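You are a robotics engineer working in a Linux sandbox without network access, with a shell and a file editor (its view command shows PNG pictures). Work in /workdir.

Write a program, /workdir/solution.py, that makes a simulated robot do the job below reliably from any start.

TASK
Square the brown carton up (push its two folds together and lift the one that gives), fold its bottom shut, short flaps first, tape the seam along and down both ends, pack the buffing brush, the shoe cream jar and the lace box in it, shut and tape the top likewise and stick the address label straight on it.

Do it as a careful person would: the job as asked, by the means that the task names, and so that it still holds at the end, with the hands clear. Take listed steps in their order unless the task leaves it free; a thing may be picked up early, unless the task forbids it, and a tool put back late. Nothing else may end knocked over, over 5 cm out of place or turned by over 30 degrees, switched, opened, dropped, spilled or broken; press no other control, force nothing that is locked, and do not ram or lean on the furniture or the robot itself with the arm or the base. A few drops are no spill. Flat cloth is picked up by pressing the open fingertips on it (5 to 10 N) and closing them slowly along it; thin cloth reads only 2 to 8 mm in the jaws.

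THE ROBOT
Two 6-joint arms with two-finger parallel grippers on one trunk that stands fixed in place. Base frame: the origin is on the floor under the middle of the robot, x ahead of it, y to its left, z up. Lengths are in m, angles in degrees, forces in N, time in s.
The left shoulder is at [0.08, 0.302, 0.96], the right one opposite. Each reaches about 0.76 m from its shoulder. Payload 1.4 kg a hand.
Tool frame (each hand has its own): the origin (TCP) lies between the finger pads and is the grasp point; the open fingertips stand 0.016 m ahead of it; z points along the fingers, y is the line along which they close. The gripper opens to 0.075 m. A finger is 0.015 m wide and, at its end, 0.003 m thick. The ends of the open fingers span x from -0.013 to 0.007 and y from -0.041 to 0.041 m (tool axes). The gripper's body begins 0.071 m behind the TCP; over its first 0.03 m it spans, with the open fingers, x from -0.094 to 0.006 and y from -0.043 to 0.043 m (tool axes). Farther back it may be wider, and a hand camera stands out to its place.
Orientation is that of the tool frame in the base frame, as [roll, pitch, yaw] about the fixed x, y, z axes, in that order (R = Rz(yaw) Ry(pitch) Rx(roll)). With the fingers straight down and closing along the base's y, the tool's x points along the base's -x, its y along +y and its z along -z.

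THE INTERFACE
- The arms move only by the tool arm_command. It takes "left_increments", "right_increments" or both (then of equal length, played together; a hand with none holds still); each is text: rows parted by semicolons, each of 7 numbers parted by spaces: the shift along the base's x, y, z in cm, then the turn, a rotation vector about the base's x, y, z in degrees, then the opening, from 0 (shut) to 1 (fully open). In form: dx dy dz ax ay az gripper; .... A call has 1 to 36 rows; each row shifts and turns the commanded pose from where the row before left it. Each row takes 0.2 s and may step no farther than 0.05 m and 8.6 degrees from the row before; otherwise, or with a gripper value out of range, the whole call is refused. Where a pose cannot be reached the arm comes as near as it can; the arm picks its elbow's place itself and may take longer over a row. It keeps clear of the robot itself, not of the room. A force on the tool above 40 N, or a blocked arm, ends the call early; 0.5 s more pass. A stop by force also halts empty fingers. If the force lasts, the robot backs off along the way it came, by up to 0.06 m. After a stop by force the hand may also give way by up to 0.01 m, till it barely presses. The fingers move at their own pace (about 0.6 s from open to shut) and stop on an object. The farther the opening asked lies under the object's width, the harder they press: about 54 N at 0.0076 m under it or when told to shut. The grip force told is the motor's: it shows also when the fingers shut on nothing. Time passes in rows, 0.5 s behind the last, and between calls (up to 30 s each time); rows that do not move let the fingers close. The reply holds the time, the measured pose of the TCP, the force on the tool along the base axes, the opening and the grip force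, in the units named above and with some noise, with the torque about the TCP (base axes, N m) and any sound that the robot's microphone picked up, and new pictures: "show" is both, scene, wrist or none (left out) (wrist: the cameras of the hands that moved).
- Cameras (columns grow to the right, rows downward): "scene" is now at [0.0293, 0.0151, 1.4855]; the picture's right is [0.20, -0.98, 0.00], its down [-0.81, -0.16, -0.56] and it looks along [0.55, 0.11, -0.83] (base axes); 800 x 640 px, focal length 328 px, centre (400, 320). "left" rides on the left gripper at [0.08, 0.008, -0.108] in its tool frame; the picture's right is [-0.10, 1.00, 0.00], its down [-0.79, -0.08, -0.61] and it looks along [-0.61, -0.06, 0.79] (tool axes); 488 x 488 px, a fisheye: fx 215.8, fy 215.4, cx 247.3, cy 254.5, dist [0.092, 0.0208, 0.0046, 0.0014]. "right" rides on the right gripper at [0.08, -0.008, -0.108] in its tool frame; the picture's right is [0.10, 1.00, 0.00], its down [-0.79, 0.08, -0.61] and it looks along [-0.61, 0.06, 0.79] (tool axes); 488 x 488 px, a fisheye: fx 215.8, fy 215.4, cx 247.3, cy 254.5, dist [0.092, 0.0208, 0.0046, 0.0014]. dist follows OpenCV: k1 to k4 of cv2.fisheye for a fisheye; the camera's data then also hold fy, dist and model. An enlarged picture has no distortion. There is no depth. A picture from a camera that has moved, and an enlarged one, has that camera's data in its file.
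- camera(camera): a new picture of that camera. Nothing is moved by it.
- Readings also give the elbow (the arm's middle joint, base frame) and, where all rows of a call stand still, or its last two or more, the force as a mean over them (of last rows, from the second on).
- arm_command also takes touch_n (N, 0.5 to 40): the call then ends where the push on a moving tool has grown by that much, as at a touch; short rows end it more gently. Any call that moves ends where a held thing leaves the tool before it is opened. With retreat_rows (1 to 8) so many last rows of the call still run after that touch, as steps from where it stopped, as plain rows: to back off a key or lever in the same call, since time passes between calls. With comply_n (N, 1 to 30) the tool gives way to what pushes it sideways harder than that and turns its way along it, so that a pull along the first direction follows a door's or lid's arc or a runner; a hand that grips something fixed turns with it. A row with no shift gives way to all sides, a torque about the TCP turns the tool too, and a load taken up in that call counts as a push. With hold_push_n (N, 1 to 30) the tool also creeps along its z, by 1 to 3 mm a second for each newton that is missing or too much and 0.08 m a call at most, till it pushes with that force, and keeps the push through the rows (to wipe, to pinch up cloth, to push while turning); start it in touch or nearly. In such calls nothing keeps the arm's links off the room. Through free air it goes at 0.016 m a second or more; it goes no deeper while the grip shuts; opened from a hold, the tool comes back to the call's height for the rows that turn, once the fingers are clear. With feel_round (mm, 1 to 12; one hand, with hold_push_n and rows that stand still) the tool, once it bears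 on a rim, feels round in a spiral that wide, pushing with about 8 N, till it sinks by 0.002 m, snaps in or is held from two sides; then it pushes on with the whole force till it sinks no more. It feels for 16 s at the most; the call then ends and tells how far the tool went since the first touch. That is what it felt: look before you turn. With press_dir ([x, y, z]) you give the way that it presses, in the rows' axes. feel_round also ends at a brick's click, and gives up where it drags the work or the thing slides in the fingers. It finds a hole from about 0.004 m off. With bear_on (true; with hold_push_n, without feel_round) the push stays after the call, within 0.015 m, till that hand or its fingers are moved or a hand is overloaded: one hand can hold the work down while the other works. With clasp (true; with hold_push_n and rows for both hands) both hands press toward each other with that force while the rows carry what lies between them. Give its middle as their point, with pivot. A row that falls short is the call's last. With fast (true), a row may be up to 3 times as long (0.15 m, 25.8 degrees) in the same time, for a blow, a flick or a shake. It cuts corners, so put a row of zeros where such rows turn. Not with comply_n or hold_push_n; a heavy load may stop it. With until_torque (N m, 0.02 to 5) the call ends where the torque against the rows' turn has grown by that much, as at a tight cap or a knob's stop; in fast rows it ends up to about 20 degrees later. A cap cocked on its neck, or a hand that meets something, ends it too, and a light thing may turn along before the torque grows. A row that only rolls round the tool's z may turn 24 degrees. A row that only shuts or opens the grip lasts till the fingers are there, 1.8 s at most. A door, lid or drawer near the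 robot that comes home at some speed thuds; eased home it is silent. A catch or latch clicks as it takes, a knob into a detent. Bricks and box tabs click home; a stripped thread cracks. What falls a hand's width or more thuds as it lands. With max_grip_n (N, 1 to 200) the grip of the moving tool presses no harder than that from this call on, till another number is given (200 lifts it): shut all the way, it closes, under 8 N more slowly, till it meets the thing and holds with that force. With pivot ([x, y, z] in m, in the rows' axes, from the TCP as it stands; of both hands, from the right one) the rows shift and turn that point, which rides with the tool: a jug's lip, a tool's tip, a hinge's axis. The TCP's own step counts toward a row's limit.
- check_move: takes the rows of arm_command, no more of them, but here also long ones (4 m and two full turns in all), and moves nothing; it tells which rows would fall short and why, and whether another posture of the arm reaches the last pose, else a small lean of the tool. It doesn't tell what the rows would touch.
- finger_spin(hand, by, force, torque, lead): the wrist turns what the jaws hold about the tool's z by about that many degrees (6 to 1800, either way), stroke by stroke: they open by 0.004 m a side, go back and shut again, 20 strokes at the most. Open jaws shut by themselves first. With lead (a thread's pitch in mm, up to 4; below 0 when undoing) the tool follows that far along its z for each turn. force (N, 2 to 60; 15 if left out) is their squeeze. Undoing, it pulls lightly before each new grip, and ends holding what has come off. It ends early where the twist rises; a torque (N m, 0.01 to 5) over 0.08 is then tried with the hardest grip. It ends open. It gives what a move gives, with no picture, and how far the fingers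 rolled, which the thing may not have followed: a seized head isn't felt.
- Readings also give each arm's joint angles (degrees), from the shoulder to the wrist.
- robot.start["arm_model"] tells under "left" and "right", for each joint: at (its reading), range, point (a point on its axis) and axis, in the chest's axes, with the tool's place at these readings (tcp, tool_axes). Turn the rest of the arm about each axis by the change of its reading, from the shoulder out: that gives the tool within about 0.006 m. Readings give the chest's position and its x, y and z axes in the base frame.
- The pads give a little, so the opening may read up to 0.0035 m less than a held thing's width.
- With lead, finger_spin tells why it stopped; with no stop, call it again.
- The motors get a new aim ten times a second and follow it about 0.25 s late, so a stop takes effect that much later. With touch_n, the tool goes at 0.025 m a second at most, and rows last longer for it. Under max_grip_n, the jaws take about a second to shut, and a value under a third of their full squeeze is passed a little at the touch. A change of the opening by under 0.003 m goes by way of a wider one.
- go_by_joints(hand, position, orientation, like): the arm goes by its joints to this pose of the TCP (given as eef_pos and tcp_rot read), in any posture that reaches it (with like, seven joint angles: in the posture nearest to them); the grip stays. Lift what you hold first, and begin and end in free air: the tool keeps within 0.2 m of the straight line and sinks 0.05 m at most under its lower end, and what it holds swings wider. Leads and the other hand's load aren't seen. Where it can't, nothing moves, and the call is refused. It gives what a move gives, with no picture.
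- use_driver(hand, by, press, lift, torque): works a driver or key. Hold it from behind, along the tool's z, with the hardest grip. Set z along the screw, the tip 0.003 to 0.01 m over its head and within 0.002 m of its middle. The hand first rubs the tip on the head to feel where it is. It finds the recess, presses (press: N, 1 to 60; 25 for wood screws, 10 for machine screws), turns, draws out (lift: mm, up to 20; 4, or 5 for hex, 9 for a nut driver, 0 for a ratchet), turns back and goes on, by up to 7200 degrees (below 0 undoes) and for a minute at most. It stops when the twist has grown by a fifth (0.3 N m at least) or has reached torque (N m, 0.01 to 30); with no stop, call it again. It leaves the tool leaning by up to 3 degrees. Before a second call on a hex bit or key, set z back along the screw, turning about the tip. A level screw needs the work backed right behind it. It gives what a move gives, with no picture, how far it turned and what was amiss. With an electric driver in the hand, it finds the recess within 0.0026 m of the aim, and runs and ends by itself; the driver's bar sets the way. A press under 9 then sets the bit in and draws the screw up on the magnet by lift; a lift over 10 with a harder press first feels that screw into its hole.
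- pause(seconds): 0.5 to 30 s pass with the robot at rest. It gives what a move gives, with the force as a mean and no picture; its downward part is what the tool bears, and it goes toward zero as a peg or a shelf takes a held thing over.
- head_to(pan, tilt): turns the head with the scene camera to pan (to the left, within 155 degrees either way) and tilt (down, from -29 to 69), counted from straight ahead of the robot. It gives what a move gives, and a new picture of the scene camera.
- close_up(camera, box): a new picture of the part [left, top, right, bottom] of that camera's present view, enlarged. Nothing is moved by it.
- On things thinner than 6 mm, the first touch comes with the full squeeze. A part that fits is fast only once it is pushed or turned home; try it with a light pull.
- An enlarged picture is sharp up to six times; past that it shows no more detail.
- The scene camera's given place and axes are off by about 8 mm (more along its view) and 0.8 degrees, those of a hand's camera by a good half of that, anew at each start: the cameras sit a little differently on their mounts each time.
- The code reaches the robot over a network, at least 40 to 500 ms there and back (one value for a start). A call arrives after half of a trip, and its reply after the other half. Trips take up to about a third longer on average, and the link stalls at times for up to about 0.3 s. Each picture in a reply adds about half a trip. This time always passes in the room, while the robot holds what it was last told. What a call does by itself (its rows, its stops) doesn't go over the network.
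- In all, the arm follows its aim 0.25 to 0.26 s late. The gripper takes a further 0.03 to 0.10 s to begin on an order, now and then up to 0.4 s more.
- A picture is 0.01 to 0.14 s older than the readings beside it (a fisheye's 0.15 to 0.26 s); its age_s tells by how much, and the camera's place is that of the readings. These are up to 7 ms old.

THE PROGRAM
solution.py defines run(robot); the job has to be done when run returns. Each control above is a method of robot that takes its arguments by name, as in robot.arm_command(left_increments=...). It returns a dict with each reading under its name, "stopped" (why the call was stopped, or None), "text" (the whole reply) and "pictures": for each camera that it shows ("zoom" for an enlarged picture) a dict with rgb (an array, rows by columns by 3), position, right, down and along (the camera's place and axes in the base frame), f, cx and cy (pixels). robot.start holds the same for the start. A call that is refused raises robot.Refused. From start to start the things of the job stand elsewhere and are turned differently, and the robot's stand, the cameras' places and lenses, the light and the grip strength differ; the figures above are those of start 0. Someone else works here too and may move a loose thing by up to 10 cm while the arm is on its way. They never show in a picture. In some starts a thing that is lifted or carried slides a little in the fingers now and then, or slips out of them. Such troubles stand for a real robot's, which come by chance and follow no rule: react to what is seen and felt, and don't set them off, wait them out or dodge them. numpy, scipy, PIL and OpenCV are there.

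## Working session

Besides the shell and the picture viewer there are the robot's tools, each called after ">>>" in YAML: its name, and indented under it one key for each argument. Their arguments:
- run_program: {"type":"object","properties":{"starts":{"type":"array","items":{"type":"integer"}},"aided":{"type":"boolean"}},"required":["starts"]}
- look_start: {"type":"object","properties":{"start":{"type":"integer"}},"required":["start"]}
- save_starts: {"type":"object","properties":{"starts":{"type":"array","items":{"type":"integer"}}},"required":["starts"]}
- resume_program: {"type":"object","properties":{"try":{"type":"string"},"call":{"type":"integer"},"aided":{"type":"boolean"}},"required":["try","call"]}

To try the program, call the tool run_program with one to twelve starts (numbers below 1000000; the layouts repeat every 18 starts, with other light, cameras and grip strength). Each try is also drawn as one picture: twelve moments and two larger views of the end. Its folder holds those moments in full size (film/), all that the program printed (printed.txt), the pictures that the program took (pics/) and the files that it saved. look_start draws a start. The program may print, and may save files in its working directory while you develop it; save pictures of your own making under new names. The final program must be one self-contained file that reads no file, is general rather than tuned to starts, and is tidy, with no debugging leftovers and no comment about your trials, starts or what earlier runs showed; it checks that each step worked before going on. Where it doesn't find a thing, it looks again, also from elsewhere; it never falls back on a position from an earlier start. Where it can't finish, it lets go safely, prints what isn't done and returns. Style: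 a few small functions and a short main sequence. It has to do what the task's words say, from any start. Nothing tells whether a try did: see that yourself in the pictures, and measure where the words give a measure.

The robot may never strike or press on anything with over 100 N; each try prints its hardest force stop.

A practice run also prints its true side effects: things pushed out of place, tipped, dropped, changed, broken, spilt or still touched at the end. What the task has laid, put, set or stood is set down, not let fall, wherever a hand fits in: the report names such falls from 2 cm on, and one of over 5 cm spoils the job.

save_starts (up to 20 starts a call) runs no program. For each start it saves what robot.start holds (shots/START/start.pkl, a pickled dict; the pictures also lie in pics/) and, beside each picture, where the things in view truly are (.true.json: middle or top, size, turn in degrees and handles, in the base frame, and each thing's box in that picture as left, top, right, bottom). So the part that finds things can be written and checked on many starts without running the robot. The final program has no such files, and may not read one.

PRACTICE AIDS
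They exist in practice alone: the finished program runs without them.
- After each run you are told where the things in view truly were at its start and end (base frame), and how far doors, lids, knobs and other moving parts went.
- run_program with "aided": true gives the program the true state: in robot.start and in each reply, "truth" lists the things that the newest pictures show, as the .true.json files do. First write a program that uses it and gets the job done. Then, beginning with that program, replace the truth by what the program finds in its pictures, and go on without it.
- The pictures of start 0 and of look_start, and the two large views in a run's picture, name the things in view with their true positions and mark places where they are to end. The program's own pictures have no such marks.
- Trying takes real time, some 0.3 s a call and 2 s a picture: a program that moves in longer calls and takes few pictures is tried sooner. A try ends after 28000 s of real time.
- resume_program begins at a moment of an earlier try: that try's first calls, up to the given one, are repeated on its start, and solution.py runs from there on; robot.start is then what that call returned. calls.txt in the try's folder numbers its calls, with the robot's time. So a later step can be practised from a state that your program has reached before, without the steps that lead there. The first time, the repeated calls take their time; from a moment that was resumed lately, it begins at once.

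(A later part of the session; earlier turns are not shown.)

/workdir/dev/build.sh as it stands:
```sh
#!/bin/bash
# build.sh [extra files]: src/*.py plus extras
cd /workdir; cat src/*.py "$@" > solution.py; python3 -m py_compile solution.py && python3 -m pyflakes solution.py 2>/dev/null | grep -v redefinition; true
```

>>> resume_program:
  try: "095_start100"
  call: 366
  aided: true

```text
start 100: the program ran to its end; ended at 681 s after 29 calls; force stops 0; side effects: none; picture: runs/097_start100/film.png
truly, at the start (base frame, m): buffing brush middle [0.268, 0.209, 0.757], turned -34.0 degrees; brown carton inside top [0.342, 0.01, 0.818], turned -90.0 degrees; shoe cream jar middle [0.354, -0.534, 0.76], turned 30.0 degrees; lace box middle [0.381, 0.361, 0.752], turned -94.0 degrees; address label middle [0.482, 0.235, 0.815], turned -90.0 degrees; brown carton back bottom flap middle [0.298, -0.14, 0.751], turned to 0.0 degrees (shut 90.0, open 0.0); brown carton back wall middle [0.387, -0.14, 0.751], turned to 178.0 degrees (shut 90.0, open 0.0); brown carton front bottom flap middle [0.298, 0.01, 0.742], turned to 0.0 degrees (shut 90.0, open 0.0); brown carton left bottom flap middle [0.302, 0.045, 0.748], turned to 0.0 degrees (shut 90.0, open 0.0); brown carton back top flap middle [0.476, -0.14, 0.751], turned to 0.0 degrees (shut 90.0, open 0.0); brown carton left wall middle [0.387, 0.045, 0.748], turned to 2.0 degrees (shut 90.0, open 0.0); brown carton front top flap middle [0.476, 0.01, 0.742], turned to 0.0 degrees (shut 90.0, open 0.0); brown carton left top flap middle [0.472, 0.045, 0.748], turned to 0.0 degrees (shut 90.0, open 0.0); label feeder middle [0.508, 0.235, 0.777], turned -90.0 degrees; red tape gun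 middle [0.411, -0.351, 0.769], turned 10.0 degrees; leaflet middle [0.746, -0.095, 0.873], turned -90.0 degrees
truly, at the end (base frame, m): brown carton middle [0.367, -0.055, 0.895], turned -92.0 degrees; buffing brush middle [0.265, 0.388, 0.757], turned -93.0 degrees; shoe cream jar middle [0.354, -0.534, 0.76], turned 30.0 degrees; lace box middle [0.381, 0.361, 0.752], turned -94.0 degrees; address label middle [0.482, 0.235, 0.815], turned -90.0 degrees; brown carton right top flap middle [0.277, -0.164, 0.819], turned to -0.0 degrees (shut 90.0, open 0.0); brown carton right wall middle [0.362, -0.168, 0.819], turned to 88.9 degrees (shut 90.0, open 0.0); brown carton right bottom flap middle [0.411, -0.132, 0.818], turned to 90.0 degrees (shut 90.0, open 0.0); brown carton front top flap middle [0.278, -0.051, 0.895], turned to 0.5 degrees (shut 90.0, open 0.0); label feeder middle [0.508, 0.235, 0.777], turned -90.0 degrees; brown carton left top flap middle [0.287, 0.059, 0.818], turned to 1.0 degrees (shut 90.0, open 0.0); brown carton front bottom flap middle [0.418, -0.057, 0.857], turned to 90.2 degrees (shut 90.0, open 0.0); brown carton left wall middle [0.372, 0.056, 0.818], turned to 88.9 degrees (shut 90.0, open 0.0); red tape gun middle [0.495, -0.48, 0.769], turned -104.0 degrees; brown carton back bottom flap middle [0.417, -0.06, 0.78], turned to 90.1 degrees (shut 90.0, open 0.0); brown carton back top flap middle [0.278, -0.054, 0.742], turned to 0.5 degrees (shut 90.0, open 0.0)
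truly, parts that move: brown carton back bottom flap turns from 90 (shut) to 0 (open) degrees: 0 at the start, -1.3 to 90.4 on the way, 90.1 at the end; brown carton back wall turns from 90 (shut) to 0 (open) degrees: 178 at the start, 90.9 to 178 on the way, 91.1 at the end; brown carton front bottom flap turns from 90 (shut) to 0 (open) degrees: 0 at the start, 0 to 90.4 on the way, 90.2 at the end; brown carton left bottom flap turns from 90 (shut) to 0 (open) degrees: 0 at the start, 0 to 92.2 on the way, 89.9 at the end; brown carton back top flap turns from 90 (shut) to 0 (open) degrees: 0 at the start, -0.7 to 0.9 on the way, 0.5 at the end; brown carton left wall turns from 90 (shut) to 0 (open) degrees: 2 at the start, 2 to 89.1 on the way, 88.9 at the end; brown carton front top flap turns from 90 (shut) to 0 (open) degrees: 0 at the start, 0 to 1.9 on the way, 0.5 at the end; brown carton left top flap turns from 90 (shut) to 0 (open) degrees: 0 at the start, 0 to 1.2 on the way, 1 at the end
DONE
```

```bash
cd /workdir; cut -c1-170 runs/097_start100/log.txt | head -40
```

```text
[367 t620] == 13 turn it straight real 415
[368 t620]   carton (507 -150 61) [90. 90. 90. 90.] 0.97 0.006 spill 0.04 true (509 -147 61) z866 tilt 90 Kb:90 fb:90 lb:90 lw:89 rb:91 rw:89
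[369 t626]       . slide:1449 l 377 -97 864 lag 1 1 3 g0 | r 619 -231 871 lag 2 1 -4 g0
[370 t627]       . slide:1450 l 378 -95 863 lag 1 -1 3 g0 | r 618 -229 862 lag 3 -1 5 g0
[371 t629]       . slide:1451 l 395 -101 864 lag 5 -7 3 g0 | r 605 -223 858 lag -6 5 8 g0
[372 t632]       . slide:1452 l 367 -27 865 lag -4 -9 1 g0 | r 519 -212 862 lag -4 7 4 g0
[373 t634]       . slide:1454 l 295 -4 923 lag 0 1 1 g0 | r 489 -275 906 lag -4 1 1 g0
[374 t638]       . slide:1455 l 316 332 957 lag -4 -2 0 g0 | r 307 -329 962 lag -4 1 -2 g0
[375 t638]   carton (456 -108 39) [54. 55. 90. 90.] 0.94 0.015 spill 0.02 true (459 -104 39) z866 tilt 90 Kb:90 fb:90 lb:90 lw:89 rb:91 rw:89
[376 t644]       . slide:1449 l 358 -10 865 lag -1 -0 1 g0 | r 533 -225 865 lag -1 -0 1 g0
[377 t644]       . slide:1450 l 357 -12 866 lag -0 1 1 g0 | r 532 -225 864 lag -1 -0 3 g0
[378 t646]       . slide:1451 l 370 -25 864 lag 3 -5 2 g0 | r 526 -217 860 lag -10 11 7 g0
[379 t650]       . slide:1452 l 353 76 864 lag -2 -7 2 g0 | r 358 -169 871 lag -19 11 -5 g0
[380 t652]       . slide:1454 l 328 138 926 lag -2 2 -2 g0 | r 305 -193 939 lag -3 -3 -3 g0
[381 t655]       . slide:1455 l 316 332 957 lag -4 -1 1 g0 | r 305 -330 959 lag -1 1 0 g0
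[382 t655]   carton (364 -40 -2) [90. 90. 90. 90.] 0.97 0.008 spill 0.00 true (369 -37 -1) z866 tilt 90 Kb:90 fb:90 lb:90 lw:89 rb:91 rw:89
[382 t655] == 14 lay it on its side real 470
[383 t655]   carton (364 -40 -2) [90. 90. 90. 90.] 0.97 0.008 spill 0.00 true (369 -37 -1) z866 tilt 90 Kb:90 fb:90 lb:90 lw:89 rb:91 rw:89
[384 t662]       . tip_over:1414 l 350 128 896 lag -0 -1 -0 g67 | r 343 -209 892 lag -1 2 3 g67
[385 t663]       . tip_over:1415 l 349 102 856 lag 0 0 0 g67 | r 344 -183 852 lag -2 2 3 g67
[386 t664]       . tip_over:1416 r 341 -181 852 lag 1 -0 3 g67
[387 t666]       . tip_over:1417 l 353 81 854 lag -4 -4 2 g67 | r 345 -158 852 lag -1 1 3 g67
[388 t671]       . tip_over:1421 l 354 64 861 lag 1 -4 6 g67 | r 343 -174 865 lag -1 1 1 g67
[389 t671]   peek turned true (366 -54 -2) z921 tilt 179 Kb:90 Kw:91 fb:90 lb:90 lw:89 rb:90 rw:89 
[390 t673]       . tip_over:1423 l 354 64 824 lag 1 -4 10 g67 | r 342 -173 838 lag 0 0 -6 g67
[391 t675]       . tip_over:1424 l 357 95 873 lag 0 -0 5 g67 | r 338 -207 875 lag 2 -1 0 g67
[392 t680]       . tip_over:1425 l 313 347 958 lag -3 -2 -0 g67 | r 301 -342 963 lag 0 -1 -3 g67
[394 t680]   carton (361 -57 -2) [1.] 0.93 0.027 spill 0.00 true (367 -55 -2) z895 tilt 180 Kb:90 fb:90 lw:89 rb:90 rw:89
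[395 t680] DONE true (367 -55 -2) z895 tilt 180 Kb:90 fb:90 lw:89 rb:90 rw:89 true (482 235 -90) z815 tilt 0 real 515
```

```bash
cd /workdir && dev/build.sh && rm -rf src_098 && cp -r src src_098 && wc -l solution.py && grep -n "open(\|pickle\|truth" solution.py
```

```text
1995 solution.py
```

>>> run_program:
  starts: [111,112,113,114,115,116,117,118,119,120,121,122]

```text
start 111: the program ran to its end; ended at 1442 s after 827 calls; force stops 0; side effects: none; picture: runs/098_start111/film.png
truly, at the start (base frame, m): buffing brush middle [0.427, 0.299, 0.757], turned -14.0 degrees; brown carton inside top [0.431, 0.074, 0.818], turned -109.0 degrees; shoe cream jar middle [0.549, -0.392, 0.76], turned -154.0 degrees; lace box middle [0.481, 0.459, 0.752], turned 92.0 degrees; address label middle [0.567, 0.34, 0.815], turned -97.0 degrees; brown carton back bottom flap middle [0.341, -0.054, 0.751], turned to 0.0 degrees (shut 90.0, open 0.0); brown carton left bottom flap middle [0.404, 0.12, 0.748], turned to 0.0 degrees (shut 90.0, open 0.0); brown carton back wall middle [0.425, -0.082, 0.751], turned to 178.0 degrees (shut 90.0, open 0.0); brown carton front bottom flap middle [0.389, 0.088, 0.742], turned to 0.0 degrees (shut 90.0, open 0.0); brown carton left wall middle [0.484, 0.093, 0.748], turned to 2.0 degrees (shut 90.0, open 0.0); brown carton back top flap middle [0.51, -0.111, 0.751], turned to 0.0 degrees (shut 90.0, open 0.0); label feeder middle [0.593, 0.337, 0.777], turned -97.0 degrees; brown carton left top flap middle [0.565, 0.066, 0.748], turned to 0.0 degrees (shut 90.0, open 0.0); brown carton front top flap middle [0.557, 0.032, 0.742], turned to 0.0 degrees (shut 90.0, open 0.0); red tape gun middle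 [0.545, -0.228, 0.769], turned 6.0 degrees
truly, at the end (base frame, m): brown carton middle [0.479, 0.004, 0.792], turned -92.0 degrees; lace box middle [0.389, -0.058, 0.759], turned -91.0 degrees; address label middle [0.363, 0.014, 0.847], turned 178.0 degrees; brown carton right wall middle [0.398, -0.105, 0.792], turned to 89.6 degrees (shut 90.0, open 0.0); brown carton right top flap middle [0.399, -0.067, 0.839], turned to 89.5 degrees (shut 90.0, open 0.0); brown carton left top flap middle [0.406, 0.081, 0.839], turned to 89.7 degrees (shut 90.0, open 0.0); red tape gun middle [0.544, -0.231, 0.769], turned 7.0 degrees; brown carton back top flap middle [0.364, 0.008, 0.845], turned to 87.4 degrees (shut 90.0, open 0.0); label feeder middle [0.592, 0.337, 0.777], turned -97.0 degrees; brown carton back wall middle [0.326, 0.01, 0.792], turned to 90.4 degrees (shut 90.0, open 0.0); brown carton front top flap middle [0.441, 0.006, 0.845], turned to 87.1 degrees (shut 90.0, open 0.0)
truly, parts that move: brown carton back bottom flap turns from 90 (shut) to 0 (open) degrees: 0 at the start, -1.5 to 90.4 on the way, 90 at the end; brown carton left bottom flap turns from 90 (shut) to 0 (open) degrees: 0 at the start, -0.1 to 144.8 on the way, 89.7 at the end; brown carton back wall turns from 90 (shut) to 0 (open) degrees: 178 at the start, 45 to 178 on the way, 90.4 at the end; brown carton front bottom flap turns from 90 (shut) to 0 (open) degrees: 0 at the start, -1.4 to 90.4 on the way, 90 at the end; brown carton left wall turns from 90 (shut) to 0 (open) degrees: 2 at the start, 2 to 135 on the way, 89.6 at the end; brown carton back top flap turns from 90 (shut) to 0 (open) degrees: 0 at the start, -1.3 to 90.4 on the way, 87.4 at the end; brown carton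 left top flap turns from 90 (shut) to 0 (open) degrees: 0 at the start, -0.1 to 148.3 on the way, 89.7 at the end; brown carton front top flap turns from 90 (shut) to 0 (open) degrees: 0 at the start, -0.5 to 90.1 on the way, 87.1 at the end
Trouble: the tape gun has slipped out.
Trouble: stopped in row 6 (right hand): the held thing left the tool; the commanded pose is now the measured one.
Trouble: stopped in row 1 (left hand): the arm was blocked (hand on something outside); the commanded pose is now the measured one.
The carton is packed, taped and labelled.

start 112: the program ran to its end; ended at 1218 s after 676 calls; force stops 1, the hardest at 40 N; side effects: none; picture: runs/098_start112/film.png
truly, at the start (base frame, m): brown carton middle [0.387, 0.11, 0.742], turned -90.0 degrees; buffing brush middle [0.293, 0.289, 0.757], turned -177.0 degrees; brown carton inside top [0.342, 0.11, 0.818], turned -90.0 degrees; shoe cream jar middle [0.416, -0.402, 0.76], turned 123.0 degrees; lace box middle [0.308, 0.471, 0.752], turned 125.0 degrees; address label middle [0.482, 0.335, 0.815], turned -90.0 degrees; brown carton back bottom flap middle [0.298, -0.04, 0.751], turned to 0.0 degrees (shut 90.0, open 0.0); brown carton back wall middle [0.387, -0.04, 0.751], turned to 178.0 degrees (shut 90.0, open 0.0); brown carton front bottom flap middle [0.298, 0.11, 0.742], turned to 0.0 degrees (shut 90.0, open 0.0); brown carton left bottom flap middle [0.302, 0.145, 0.748], turned to 0.0 degrees (shut 90.0, open 0.0); brown carton left wall middle [0.387, 0.145, 0.748], turned to 2.0 degrees (shut 90.0, open 0.0); brown carton back top flap middle [0.476, -0.04, 0.751], turned to 0.0 degrees (shut 90.0, open 0.0); brown carton front top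 flap middle [0.476, 0.11, 0.742], turned to 0.0 degrees (shut 90.0, open 0.0); brown carton left top flap middle [0.472, 0.145, 0.748], turned to 0.0 degrees (shut 90.0, open 0.0); red tape gun middle [0.411, -0.251, 0.769], turned 10.0 degrees; label feeder middle [0.508, 0.335, 0.777], turned -90.0 degrees
truly, at the end (base frame, m): brown carton middle [0.435, -0.02, 0.792], turned -92.0 degrees; lace box middle [0.341, -0.08, 0.759], turned 89.0 degrees; address label middle [0.316, -0.015, 0.845], turned 179.0 degrees; red tape gun middle [0.415, -0.253, 0.769], turned 9.0 degrees; brown carton right wall middle [0.355, -0.13, 0.792], turned to 89.7 degrees (shut 90.0, open 0.0); brown carton right top flap middle [0.356, -0.091, 0.839], turned to 90.0 degrees (shut 90.0, open 0.0); label feeder middle [0.508, 0.335, 0.777], turned -90.0 degrees; brown carton left wall middle [0.362, 0.094, 0.792], turned to 89.7 degrees (shut 90.0, open 0.0); brown carton left top flap middle [0.361, 0.056, 0.839], turned to 90.0 degrees (shut 90.0, open 0.0); brown carton back top flap middle [0.32, -0.017, 0.843], turned to 90.3 degrees (shut 90.0, open 0.0); brown carton front top flap middle [0.397, -0.019, 0.843], turned to 90.3 degrees (shut 90.0, open 0.0); brown carton back wall middle [0.282, -0.016, 0.792], turned to 90.3 degrees (shut 90.0, open 0.0)
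truly, parts that move: brown carton back bottom flap turns from 90 (shut) to 0 (open) degrees: 0 at the start, -1.5 to 90.4 on the way, 90 at the end; brown carton back wall turns from 90 (shut) to 0 (open) degrees: 178 at the start, 45 to 178 on the way, 90.3 at the end; brown carton front bottom flap turns from 90 (shut) to 0 (open) degrees: 0 at the start, -1.3 to 90.5 on the way, 90 at the end; brown carton left bottom flap turns from 90 (shut) to 0 (open) degrees: 0 at the start, 0 to 141.3 on the way, 89.7 at the end; brown carton left wall turns from 90 (shut) to 0 (open) degrees: 2 at the start, 2 to 135 on the way, 89.7 at the end; brown carton back top flap turns from 90 (shut) to 0 (open) degrees: 0 at the start, -1.8 to 90.7 on the way, 90.3 at the end; brown carton front top flap turns from 90 (shut) to 0 (open) degrees: 0 at the start, -0.2 to 90.6 on the way, 90.3 at the end; brown carton left top flap turns from 90 (shut) to 0 (open) degrees: 0 at the start, 0 to 148.6 on the way, 90 at the end
Trouble: stopped in row 4 (left hand): the force on the tool passed its limit at 40 N (the readings are from after the stop); the commanded pose is now the measured one.
The carton is packed, taped and labelled.

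start 113: the program ran to its end; ended at 1286 s after 675 calls; force stops 0; side effects: none; picture: runs/098_start113/film.png
truly, at the start (base frame, m): buffing brush middle [0.428, 0.237, 0.757], turned -156.0 degrees; brown carton inside top [0.462, 0.047, 0.818], turned -103.0 degrees; shoe cream jar middle [0.427, -0.47, 0.76], turned -97.0 degrees; lace box middle [0.468, 0.376, 0.752], turned 17.0 degrees; address label middle [0.579, 0.255, 0.815], turned -95.0 degrees; brown carton back bottom flap middle [0.384, -0.088, 0.751], turned to 0.0 degrees (shut 90.0, open 0.0); brown carton right bottom flap middle [0.38, -0.123, 0.744], turned to -0.0 degrees (shut 90.0, open 0.0); brown carton back wall middle [0.47, -0.109, 0.751], turned to 178.0 degrees (shut 90.0, open 0.0); brown carton front bottom flap middle [0.419, 0.057, 0.742], turned to 0.0 degrees (shut 90.0, open 0.0); brown carton left bottom flap middle [0.431, 0.091, 0.748], turned to 0.0 degrees (shut 90.0, open 0.0); brown carton back top flap middle [0.557, -0.13, 0.751], turned to 0.0 degrees (shut 90.0, open 0.0); brown carton left wall middle [0.513, 0.071, 0.748], turned to 2.0 degrees (shut 90.0, open 0.0); brown carton front top flap middle [0.592, 0.016, 0.742], turned to 0.0 degrees (shut 90.0, open 0.0); brown carton left top flap middle [0.596, 0.051, 0.748], turned to 0.0 degrees (shut 90.0, open 0.0); red tape gun middle [0.609, -0.294, 0.769], turned 2.0 degrees
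truly, at the end (base frame, m): brown carton middle [0.52, -0.045, 0.792], turned -92.0 degrees; lace box middle [0.43, -0.105, 0.759], turned -93.0 degrees; address label middle [0.402, -0.035, 0.845], turned 177.0 degrees; brown carton right wall middle [0.439, -0.155, 0.792], turned to 89.5 degrees (shut 90.0, open 0.0); brown carton right top flap middle [0.44, -0.117, 0.839], turned to 90.1 degrees (shut 90.0, open 0.0); brown carton back top flap middle [0.404, -0.042, 0.843], turned to 90.3 degrees (shut 90.0, open 0.0); brown carton back wall middle [0.366, -0.041, 0.792], turned to 90.5 degrees (shut 90.0, open 0.0); brown carton left wall middle [0.446, 0.069, 0.792], turned to 89.5 degrees (shut 90.0, open 0.0); brown carton front top flap middle [0.482, -0.044, 0.843], turned to 90.3 degrees (shut 90.0, open 0.0); brown carton left top flap middle [0.445, 0.031, 0.838], turned to 91.0 degrees (shut 90.0, open 0.0); label feeder middle [0.605, 0.253, 0.777], turned -95.0 degrees; red tape gun middle [0.616, -0.292, 0.769], turned 3.0 degrees; brown carton front bottom flap middle [0.482, -0.044, 0.742], turned to 90.0 degrees (shut 90.0, open 0.0)
truly, parts that move: brown carton back bottom flap turns from 90 (shut) to 0 (open) degrees: 0 at the start, -1.5 to 90.3 on the way, 90 at the end; brown carton right bottom flap turns from 90 (shut) to 0 (open) degrees: -0 at the start, -0 to 142.1 on the way, 89.7 at the end; brown carton back wall turns from 90 (shut) to 0 (open) degrees: 178 at the start, 45 to 178 on the way, 90.5 at the end; brown carton front bottom flap turns from 90 (shut) to 0 (open) degrees: 0 at the start, -1.3 to 90.4 on the way, 90 at the end; brown carton left bottom flap turns from 90 (shut) to 0 (open) degrees: 0 at the start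, 0 to 146.7 on the way, 89.7 at the end; brown carton back top flap turns from 90 (shut) to 0 (open) degrees: 0 at the start, -2.5 to 90.7 on the way, 90.3 at the end; brown carton left wall turns from 90 (shut) to 0 (open) degrees: 2 at the start, 2 to 135 on the way, 89.5 at the end; brown carton front top flap turns from 90 (shut) to 0 (open) degrees: 0 at the start, -1 to 90.7 on the way, 90.3 at the end
The carton is packed, taped and labelled.

start 114: the program ran to its end; ended at 1336 s after 726 calls; force stops 0; side effects: none; picture: runs/098_start114/film.png
truly, at the start (base frame, m): brown carton middle [0.446, 0.013, 0.742], turned -13.0 degrees; buffing brush middle [0.428, 0.23, 0.757], turned 34.0 degrees; brown carton inside top [0.436, -0.03, 0.818], turned -13.0 degrees; shoe cream jar middle [0.502, -0.237, 0.76], turned -142.0 degrees; lace box middle [0.539, 0.358, 0.752], turned -15.0 degrees; address label middle [0.658, 0.222, 0.815], turned -76.0 degrees; brown carton left top flap middle [0.43, 0.104, 0.748], turned to 0.0 degrees (shut 90.0, open 0.0); brown carton front top flap middle [0.465, 0.1, 0.742], turned to 0.0 degrees (shut 90.0, open 0.0); brown carton left bottom flap middle [0.393, -0.062, 0.748], turned to 0.0 degrees (shut 90.0, open 0.0); brown carton left wall middle [0.411, 0.021, 0.748], turned to 2.0 degrees (shut 90.0, open 0.0); brown carton front bottom flap middle [0.426, -0.074, 0.742], turned to 0.0 degrees (shut 90.0, open 0.0); brown carton back top flap middle [0.612, 0.066, 0.751], turned to 0.0 degrees (shut 90.0, open 0.0); label feeder middle [0.683, 0.229, 0.777], turned -76.0 degrees; brown carton back wall middle [0.592, -0.02, 0.751], turned to 178.0 degrees (shut 90.0, open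 0.0); brown carton back bottom flap middle [0.572, -0.107, 0.751], turned to 0.0 degrees (shut 90.0, open 0.0)
truly, at the end (base frame, m): brown carton middle [0.474, -0.051, 0.792], turned -92.0 degrees; lace box middle [0.385, -0.111, 0.759], turned -91.0 degrees; address label middle [0.359, -0.044, 0.845], turned 178.0 degrees; brown carton right wall middle [0.392, -0.16, 0.792], turned to 89.5 degrees (shut 90.0, open 0.0); brown carton right top flap middle [0.394, -0.122, 0.839], turned to 90.4 degrees (shut 90.0, open 0.0); brown carton back top flap middle [0.358, -0.047, 0.843], turned to 90.3 degrees (shut 90.0, open 0.0); brown carton left wall middle [0.401, 0.064, 0.792], turned to 89.5 degrees (shut 90.0, open 0.0); brown carton back wall middle [0.32, -0.045, 0.792], turned to 90.5 degrees (shut 90.0, open 0.0); brown carton front top flap middle [0.435, -0.049, 0.843], turned to 90.3 degrees (shut 90.0, open 0.0); brown carton left top flap middle [0.4, 0.026, 0.838], turned to 91.6 degrees (shut 90.0, open 0.0); red tape gun middle [0.552, -0.389, 0.769], turned 11.0 degrees; brown carton left bottom flap middle [0.4, 0.026, 0.745], turned to 89.7 degrees (shut 90.0, open 0.0); brown carton front bottom flap middle [0.435, -0.049, 0.742], turned to 90.0 degrees (shut 90.0, open 0.0); label feeder middle [0.683, 0.229, 0.777], turned -76.0 degrees
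truly, parts that move: brown carton left top flap turns from 90 (shut) to 0 (open) degrees: 0 at the start, 0 to 151.1 on the way, 91.6 at the end; brown carton front top flap turns from 90 (shut) to 0 (open) degrees: 0 at the start, -0.4 to 90.6 on the way, 90.3 at the end; brown carton left bottom flap turns from 90 (shut) to 0 (open) degrees: 0 at the start, 0 to 145.1 on the way, 89.7 at the end; brown carton left wall turns from 90 (shut) to 0 (open) degrees: 2 at the start, 2 to 135 on the way, 89.5 at the end; brown carton front bottom flap turns from 90 (shut) to 0 (open) degrees: 0 at the start, -1 to 90.4 on the way, 90 at the end; brown carton back top flap turns from 90 (shut) to 0 (open) degrees: 0 at the start, -1.4 to 90.7 on the way, 90.3 at the end; brown carton back wall turns from 90 (shut) to 0 (open) degrees: 178 at the start, 45 to 178 on the way, 90.5 at the end; brown carton back bottom flap turns from 90 (shut) to 0 (open) degrees: 0 at the start, -1.5 to 90.3 on the way, 90 at the end
Trouble: a pose was out of reach.
The carton is packed, taped and labelled.

start 115: the program ran to its end; ended at 489 s after 258 calls; force stops 0; side effects: none; picture: runs/098_start115/film.png
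truly, at the start (base frame, m): brown carton middle [0.41, 0.105, 0.742], turned -88.0 degrees; buffing brush middle [0.284, 0.287, 0.757], turned -11.0 degrees; brown carton inside top [0.365, 0.104, 0.818], turned -88.0 degrees; shoe cream jar middle [0.468, -0.39, 0.76], turned 88.0 degrees; lace box middle [0.284, 0.387, 0.752], turned -175.0 degrees; address label middle [0.428, 0.343, 0.815], turned -91.0 degrees; label feeder middle [0.454, 0.342, 0.777], turned -91.0 degrees; brown carton back bottom flap middle [0.326, -0.048, 0.751], turned to 0.0 degrees (shut 90.0, open 0.0); brown carton front bottom flap middle [0.321, 0.102, 0.742], turned to 0.0 degrees (shut 90.0, open 0.0); brown carton back wall middle [0.415, -0.045, 0.751], turned to 178.0 degrees (shut 90.0, open 0.0); brown carton left bottom flap middle [0.323, 0.137, 0.748], turned to 0.0 degrees (shut 90.0, open 0.0); brown carton left wall middle [0.408, 0.14, 0.748], turned to 2.0 degrees (shut 90.0, open 0.0); brown carton back top flap middle [0.503, -0.042, 0.751], turned to 0.0 degrees (shut 90.0, open 0.0); brown carton left top flap middle [0.493, 0.143, 0.748], turned to 0.0 degrees (shut 90.0, open 0.0); brown carton front top flap middle [0.498, 0.108, 0.742], turned to 0.0 degrees (shut 90.0, open 0.0); red tape gun middle [0.441, -0.264, 0.769], turned 1.0 degrees
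truly, at the end (base frame, m): brown carton middle [0.226, -0.054, 0.866], turned -65.0 degrees; buffing brush middle [0.305, 0.481, 0.757], turned -11.0 degrees; brown carton inside top [0.296, -0.021, 0.911], turned -65.0 degrees; shoe cream jar middle [0.382, -0.395, 0.761], turned 88.0 degrees; lace box middle [0.286, 0.375, 0.752], turned -84.0 degrees; address label middle [0.428, 0.343, 0.815], turned -91.0 degrees; brown carton right bottom flap middle [0.35, -0.153, 0.951], turned to 0.0 degrees (shut 90.0, open 0.0); brown carton right wall middle [0.35, -0.153, 0.866], turned to 65.4 degrees (shut 90.0, open 0.0); label feeder middle [0.454, 0.342, 0.777], turned -91.0 degrees; brown carton right top flap middle [0.35, -0.153, 0.782], turned to -0.0 degrees (shut 90.0, open 0.0); brown carton front bottom flap middle [0.226, -0.054, 0.955], turned to 0.1 degrees (shut 90.0, open 0.0); brown carton left bottom flap middle [0.256, 0.049, 0.951], turned to 0.0 degrees (shut 90.0, open 0.0); brown carton back bottom flap middle [0.38, -0.05, 0.955], turned to 0.0 degrees (shut 90.0, open 0.0); brown carton left wall middle [0.256, 0.049, 0.866], turned to 65.4 degrees (shut 90.0, open 0.0); brown carton back wall middle [0.38, -0.05, 0.866], turned to 114.6 degrees (shut 90.0, open 0.0); red tape gun middle [0.486, -0.478, 0.769], turned -105.0 degrees
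truly, parts that move: brown carton back bottom flap turns from 90 (shut) to 0 (open) degrees: 0 at the start, 0 to 0 on the way, 0 at the end; brown carton front bottom flap turns from 90 (shut) to 0 (open) degrees: 0 at the start, 0 to 0.1 on the way, 0.1 at the end; brown carton back wall turns from 90 (shut) to 0 (open) degrees: 178 at the start, 45 to 178 on the way, 114.6 at the end; brown carton left bottom flap turns from 90 (shut) to 0 (open) degrees: 0 at the start, 0 to 0 on the way, 0 at the end; brown carton left wall turns from 90 (shut) to 0 (open) degrees: 2 at the start, 2 to 135 on the way, 65.4 at the end; brown carton back top flap turns from 90 (shut) to 0 (open) degrees: 0 at the start, 0 to 0.5 on the way, 0.5 at the end; brown carton left top flap turns from 90 (shut) to 0 (open) degrees: 0 at the start, 0 to 1.3 on the way, 1.1 at the end; brown carton front top flap turns from 90 (shut) to 0 (open) degrees: 0 at the start, 0 to 0 on the way, 0 at the end
Trouble: the carton does not look as it should.
Trouble: the carton does not look as it should.
Trouble: the carton does not look as it should.
Trouble: the carton does not look as it should.
Not done: stand it bottom up; fold the left short flap of the bottom; fold the right short flap of the bottom; fold the long flaps of the bottom; tape the bottom; turn it straight; lay it on its side; stand it upright; pack the buffing brush; pack the shoe cream jar; pack the lace box; fold the left short flap of the top; fold the right short flap of the top; fold the long flaps of the top; tape the top; stick the label on; put the tape gun back

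start 116: the program ran to its end; ended at 870 s after 521 calls; force stops 2, the hardest at 42 N; side effects: care cream was dropped, not set down; picture: runs/098_start116/film.png
truly, at the start (base frame, m): brown carton middle [0.487, 0.11, 0.742], turned -90.0 degrees; buffing brush middle [0.358, 0.298, 0.757], turned 106.0 degrees; brown carton inside top [0.442, 0.11, 0.818], turned -90.0 degrees; shoe cream jar middle [0.493, -0.442, 0.76], turned 90.0 degrees; lace box middle [0.368, 0.456, 0.752], turned -25.0 degrees; address label middle [0.582, 0.335, 0.815], turned -90.0 degrees; brown carton back bottom flap middle [0.398, -0.04, 0.751], turned to 0.0 degrees (shut 90.0, open 0.0); brown carton back wall middle [0.487, -0.04, 0.751], turned to 178.0 degrees (shut 90.0, open 0.0); brown carton front bottom flap middle [0.398, 0.11, 0.742], turned to 0.0 degrees (shut 90.0, open 0.0); brown carton left bottom flap middle [0.402, 0.145, 0.748], turned to 0.0 degrees (shut 90.0, open 0.0); brown carton left wall middle [0.487, 0.145, 0.748], turned to 2.0 degrees (shut 90.0, open 0.0); brown carton back top flap middle [0.576, -0.04, 0.751], turned to 0.0 degrees (shut 90.0, open 0.0); red tape gun middle [0.511, -0.251, 0.769], turned 10.0 degrees; brown carton front top flap middle [0.576, 0.11, 0.742], turned to 0.0 degrees (shut 90.0, open 0.0)
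truly, at the end (base frame, m): brown carton middle [0.473, -0.41, 0.792], turned -108.0 degrees; buffing brush middle [0.441, -0.423, 0.763], turned 69.0 degrees; lace box middle [0.368, 0.456, 0.752], turned -25.0 degrees; address label middle [0.582, 0.335, 0.815], turned -90.0 degrees; brown carton back top flap middle [0.324, -0.367, 0.882], turned to -4.0 degrees (shut 90.0, open 0.0); brown carton left top flap middle [0.433, -0.291, 0.877], turned to 13.2 degrees (shut 90.0, open 0.0); brown carton back wall middle [0.325, -0.368, 0.793], turned to 92.4 degrees (shut 90.0, open 0.0); brown carton right top flap middle [0.364, -0.496, 0.878], turned to -1.4 degrees (shut 90.0, open 0.0); brown carton front top flap middle [0.477, -0.412, 0.881], turned to -5.1 degrees (shut 90.0, open 0.0); brown carton left wall middle [0.434, -0.283, 0.793], turned to 87.6 degrees (shut 90.0, open 0.0); brown carton right wall middle [0.364, -0.495, 0.793], turned to 87.6 degrees (shut 90.0, open 0.0); brown carton left bottom flap middle [0.424, -0.32, 0.746], turned to 89.7 degrees (shut 90.0, open 0.0); brown carton right bottom flap middle [0.374, -0.458, 0.746], turned to 89.7 degrees (shut 90.0, open 0.0); label feeder middle [0.608, 0.335, 0.777], turned -90.0 degrees; red tape gun middle [0.545, -0.528, 0.769], turned -138.0 degrees
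truly, parts that move: brown carton back bottom flap turns from 90 (shut) to 0 (open) degrees: 0 at the start, -1.5 to 90.3 on the way, 89.6 at the end; brown carton back wall turns from 90 (shut) to 0 (open) degrees: 178 at the start, 45 to 178 on the way, 92.4 at the end; brown carton front bottom flap turns from 90 (shut) to 0 (open) degrees: 0 at the start, -1 to 90.4 on the way, 90 at the end; brown carton left bottom flap turns from 90 (shut) to 0 (open) degrees: 0 at the start, 0 to 146.3 on the way, 89.7 at the end; brown carton left wall turns from 90 (shut) to 0 (open) degrees: 2 at the start, 2 to 135 on the way, 87.6 at the end; brown carton back top flap turns from 90 (shut) to 0 (open) degrees: 0 at the start, -16 to 3.1 on the way, -4 at the end; brown carton front top flap turns from 90 (shut) to 0 (open) degrees: 0 at the start, -13.7 to 1.9 on the way, -5.1 at the end; brown carton left top flap turns from 90 (shut) to 0 (open) degrees: 0 at the start, 0 to 34.4 on the way, 13.2 at the end
Trouble: a pose was out of reach.
Trouble: the shoe cream jar is not to be found.
Trouble: the shoe cream jar is not to be found.
Trouble: the shoe cream jar is not to be found.
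Not done: pack the shoe cream jar; pack the lace box; fold the left short flap of the top; fold the right short flap of the top; fold the long flaps of the top; tape the top; stick the label on; put the tape gun back

start 117: the program ran to its end; ended at 852 s after 525 calls; force stops 0; side effects: none; picture: runs/098_start117/film.png
truly, at the start (base frame, m): buffing brush middle [0.319, 0.203, 0.757], turned 94.0 degrees; brown carton inside top [0.392, 0.01, 0.818], turned -90.0 degrees; shoe cream jar middle [0.343, -0.495, 0.76], turned -158.0 degrees; lace box middle [0.373, 0.331, 0.752], turned 157.0 degrees; address label middle [0.532, 0.235, 0.815], turned -90.0 degrees; brown carton back bottom flap middle [0.348, -0.14, 0.751], turned to 0.0 degrees (shut 90.0, open 0.0); brown carton back wall middle [0.437, -0.14, 0.751], turned to 178.0 degrees (shut 90.0, open 0.0); brown carton front bottom flap middle [0.348, 0.01, 0.742], turned to 0.0 degrees (shut 90.0, open 0.0); brown carton left bottom flap middle [0.352, 0.045, 0.748], turned to 0.0 degrees (shut 90.0, open 0.0); brown carton left wall middle [0.437, 0.045, 0.748], turned to 2.0 degrees (shut 90.0, open 0.0); brown carton back top flap middle [0.526, -0.14, 0.751], turned to 0.0 degrees (shut 90.0, open 0.0); brown carton front top flap middle [0.526, 0.01, 0.742], turned to 0.0 degrees (shut 90.0, open 0.0); brown carton left top flap middle [0.522, 0.045, 0.748], turned to 0.0 degrees (shut 90.0, open 0.0); red tape gun middle [0.461, -0.351, 0.769], turned 10.0 degrees; label feeder middle [0.558, 0.235, 0.777], turned -90.0 degrees
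truly, at the end (base frame, m): brown carton middle [0.395, -0.057, 0.866], turned -90.0 degrees; buffing brush middle [0.362, 0.418, 0.757], turned -175.0 degrees; brown carton inside top [0.472, -0.057, 0.911], turned -90.0 degrees; shoe cream jar middle [0.343, -0.495, 0.76], turned -158.0 degrees; lace box middle [0.485, 0.391, 0.752], turned -113.0 degrees; address label middle [0.532, 0.235, 0.815], turned -90.0 degrees; brown carton right wall middle [0.471, -0.169, 0.866], turned to 90.0 degrees (shut 90.0, open 0.0); brown carton right bottom flap middle [0.472, -0.131, 0.913], turned to 90.0 degrees (shut 90.0, open 0.0); brown carton right top flap middle [0.471, -0.168, 0.781], turned to 1.3 degrees (shut 90.0, open 0.0); brown carton front bottom flap middle [0.433, -0.057, 0.917], turned to 90.3 degrees (shut 90.0, open 0.0); red tape gun middle [0.504, -0.476, 0.769], turned -105.0 degrees; brown carton back bottom flap middle [0.511, -0.057, 0.917], turned to 90.0 degrees (shut 90.0, open 0.0); brown carton left wall middle [0.473, 0.055, 0.866], turned to 90.0 degrees (shut 90.0, open 0.0); label feeder middle [0.558, 0.235, 0.777], turned -90.0 degrees; brown carton front top flap middle [0.395, -0.057, 0.778], turned to 0.8 degrees (shut 90.0, open 0.0); brown carton left bottom flap middle [0.473, 0.016, 0.913], turned to 90.0 degrees (shut 90.0, open 0.0)
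truly, parts that move: brown carton back bottom flap turns from 90 (shut) to 0 (open) degrees: 0 at the start, -1.5 to 90.4 on the way, 90 at the end; brown carton back wall turns from 90 (shut) to 0 (open) degrees: 178 at the start, 45 to 178 on the way, 90 at the end; brown carton front bottom flap turns from 90 (shut) to 0 (open) degrees: 0 at the start, -1.2 to 90.5 on the way, 90.3 at the end; brown carton left bottom flap turns from 90 (shut) to 0 (open) degrees: 0 at the start, 0 to 139.2 on the way, 90 at the end; brown carton left wall turns from 90 (shut) to 0 (open) degrees: 2 at the start, 2 to 135 on the way, 90 at the end; brown carton back top flap turns from 90 (shut) to 0 (open) degrees: 0 at the start, -1.9 to 18.9 on the way, 7.1 at the end; brown carton front top flap turns from 90 (shut) to 0 (open) degrees: 0 at the start, -5.1 to 3.4 on the way, 0.8 at the end; brown carton left top flap turns from 90 (shut) to 0 (open) degrees: 0 at the start, -1.3 to 1.6 on the way, -1.3 at the end
Trouble: the carton has not turned.
Trouble: stopped in row 5 (left hand): the arm was blocked (hand on something outside); the commanded pose is now the measured one.
Trouble: the left arm cannot reach so far.
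Trouble: the left arm cannot reach so far.
Trouble: the left arm cannot reach so far.
Not done: pack the buffing brush; pack the shoe cream jar; pack the lace box; fold the left short flap of the top; fold the right short flap of the top; fold the long flaps of the top; tape the top; stick the label on; put the tape gun back

start 118: the program ran to its end; ended at 1245 s after 655 calls; force stops 0; side effects: none; picture: runs/098_start118/film.png
truly, at the start (base frame, m): buffing brush middle [0.268, 0.209, 0.757], turned -34.0 degrees; brown carton inside top [0.342, 0.01, 0.818], turned -90.0 degrees; shoe cream jar middle [0.354, -0.534, 0.76], turned 30.0 degrees; lace box middle [0.381, 0.361, 0.752], turned -94.0 degrees; address label middle [0.482, 0.235, 0.815], turned -90.0 degrees; brown carton left bottom flap middle [0.302, 0.045, 0.748], turned to 0.0 degrees (shut 90.0, open 0.0); brown carton left wall middle [0.387, 0.045, 0.748], turned to 2.0 degrees (shut 90.0, open 0.0); brown carton back bottom flap middle [0.298, -0.14, 0.751], turned to 0.0 degrees (shut 90.0, open 0.0); brown carton front bottom flap middle [0.298, 0.01, 0.742], turned to 0.0 degrees (shut 90.0, open 0.0); brown carton back wall middle [0.387, -0.14, 0.751], turned to 178.0 degrees (shut 90.0, open 0.0); brown carton left top flap middle [0.472, 0.045, 0.748], turned to 0.0 degrees (shut 90.0, open 0.0); label feeder middle [0.508, 0.235, 0.777], turned -90.0 degrees; brown carton back top flap middle [0.476, -0.14, 0.751], turned to 0.0 degrees (shut 90.0, open 0.0); brown carton front top flap middle [0.476, 0.01, 0.742], turned to 0.0 degrees (shut 90.0, open 0.0); red tape gun middle [0.411, -0.351, 0.769], turned 10.0 degrees
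truly, at the end (base frame, m): brown carton middle [0.451, -0.047, 0.792], turned -92.0 degrees; lace box middle [0.36, -0.103, 0.759], turned 89.0 degrees; address label middle [0.332, -0.036, 0.846], turned 178.0 degrees; red tape gun middle [0.41, -0.353, 0.769], turned 10.0 degrees; brown carton right wall middle [0.371, -0.156, 0.792], turned to 90.3 degrees (shut 90.0, open 0.0); brown carton right top flap middle [0.373, -0.118, 0.839], turned to 90.9 degrees (shut 90.0, open 0.0); label feeder middle [0.508, 0.235, 0.777], turned -90.0 degrees; brown carton back top flap middle [0.336, -0.043, 0.843], turned to 90.3 degrees (shut 90.0, open 0.0); brown carton left wall middle [0.378, 0.067, 0.792], turned to 90.3 degrees (shut 90.0, open 0.0); brown carton front top flap middle [0.413, -0.046, 0.843], turned to 90.4 degrees (shut 90.0, open 0.0); brown carton back wall middle [0.298, -0.041, 0.792], turned to 89.7 degrees (shut 90.0, open 0.0); brown carton left top flap middle [0.377, 0.029, 0.838], turned to 91.8 degrees (shut 90.0, open 0.0)
truly, parts that move: brown carton left bottom flap turns from 90 (shut) to 0 (open) degrees: 0 at the start, 0 to 137.4 on the way, 89.7 at the end; brown carton left wall turns from 90 (shut) to 0 (open) degrees: 2 at the start, 2 to 135 on the way, 90.3 at the end; brown carton back bottom flap turns from 90 (shut) to 0 (open) degrees: 0 at the start, -1.5 to 90.4 on the way, 90 at the end; brown carton front bottom flap turns from 90 (shut) to 0 (open) degrees: 0 at the start, -1.6 to 90.4 on the way, 90 at the end; brown carton back wall turns from 90 (shut) to 0 (open) degrees: 178 at the start, 45 to 178 on the way, 89.7 at the end; brown carton left top flap turns from 90 (shut) to 0 (open) degrees: 0 at the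 start, -1.5 to 151.5 on the way, 91.8 at the end; brown carton back top flap turns from 90 (shut) to 0 (open) degrees: 0 at the start, -7.1 to 90.7 on the way, 90.3 at the end; brown carton front top flap turns from 90 (shut) to 0 (open) degrees: 0 at the start, -0.3 to 90.5 on the way, 90.4 at the end
The carton is packed, taped and labelled.

start 119: the program ran to its end; ended at 1343 s after 665 calls; force stops 0; side effects: none; picture: runs/098_start119/film.png
truly, at the start (base frame, m): buffing brush middle [0.362, 0.168, 0.757], turned -159.0 degrees; brown carton inside top [0.342, 0.01, 0.818], turned -90.0 degrees; shoe cream jar middle [0.352, -0.515, 0.76], turned 86.0 degrees; lace box middle [0.29, 0.372, 0.752], turned 67.0 degrees; address label middle [0.482, 0.235, 0.815], turned -90.0 degrees; brown carton back bottom flap middle [0.298, -0.14, 0.751], turned to 0.0 degrees (shut 90.0, open 0.0); brown carton left bottom flap middle [0.302, 0.045, 0.748], turned to 0.0 degrees (shut 90.0, open 0.0); brown carton left wall middle [0.387, 0.045, 0.748], turned to 2.0 degrees (shut 90.0, open 0.0); brown carton back wall middle [0.387, -0.14, 0.751], turned to 178.0 degrees (shut 90.0, open 0.0); brown carton front bottom flap middle [0.298, 0.01, 0.742], turned to 0.0 degrees (shut 90.0, open 0.0); brown carton left top flap middle [0.472, 0.045, 0.748], turned to 0.0 degrees (shut 90.0, open 0.0); label feeder middle [0.508, 0.235, 0.777], turned -90.0 degrees; brown carton front top flap middle [0.476, 0.01, 0.742], turned to 0.0 degrees (shut 90.0, open 0.0); brown carton back top flap middle [0.476, -0.14, 0.751], turned to 0.0 degrees (shut 90.0, open 0.0); red tape gun middle [0.411, -0.351, 0.769], turned 10.0 degrees
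truly, at the end (base frame, m): brown carton middle [0.437, -0.043, 0.792], turned -92.0 degrees; lace box middle [0.345, -0.105, 0.759], turned -90.0 degrees; address label middle [0.32, -0.035, 0.845], turned 179.0 degrees; red tape gun middle [0.417, -0.353, 0.769], turned 9.0 degrees; brown carton right wall middle [0.356, -0.154, 0.792], turned to 88.5 degrees (shut 90.0, open 0.0); brown carton right top flap middle [0.357, -0.116, 0.839], turned to 90.9 degrees (shut 90.0, open 0.0); label feeder middle [0.508, 0.235, 0.777], turned -90.0 degrees; brown carton back top flap middle [0.322, -0.043, 0.843], turned to 90.2 degrees (shut 90.0, open 0.0); brown carton left wall middle [0.364, 0.069, 0.792], turned to 88.5 degrees (shut 90.0, open 0.0); brown carton front top flap middle [0.399, -0.042, 0.843], turned to 90.4 degrees (shut 90.0, open 0.0); brown carton left top flap middle [0.364, 0.031, 0.838], turned to 92.3 degrees (shut 90.0, open 0.0); brown carton back wall middle [0.283, -0.042, 0.792], turned to 91.5 degrees (shut 90.0, open 0.0)
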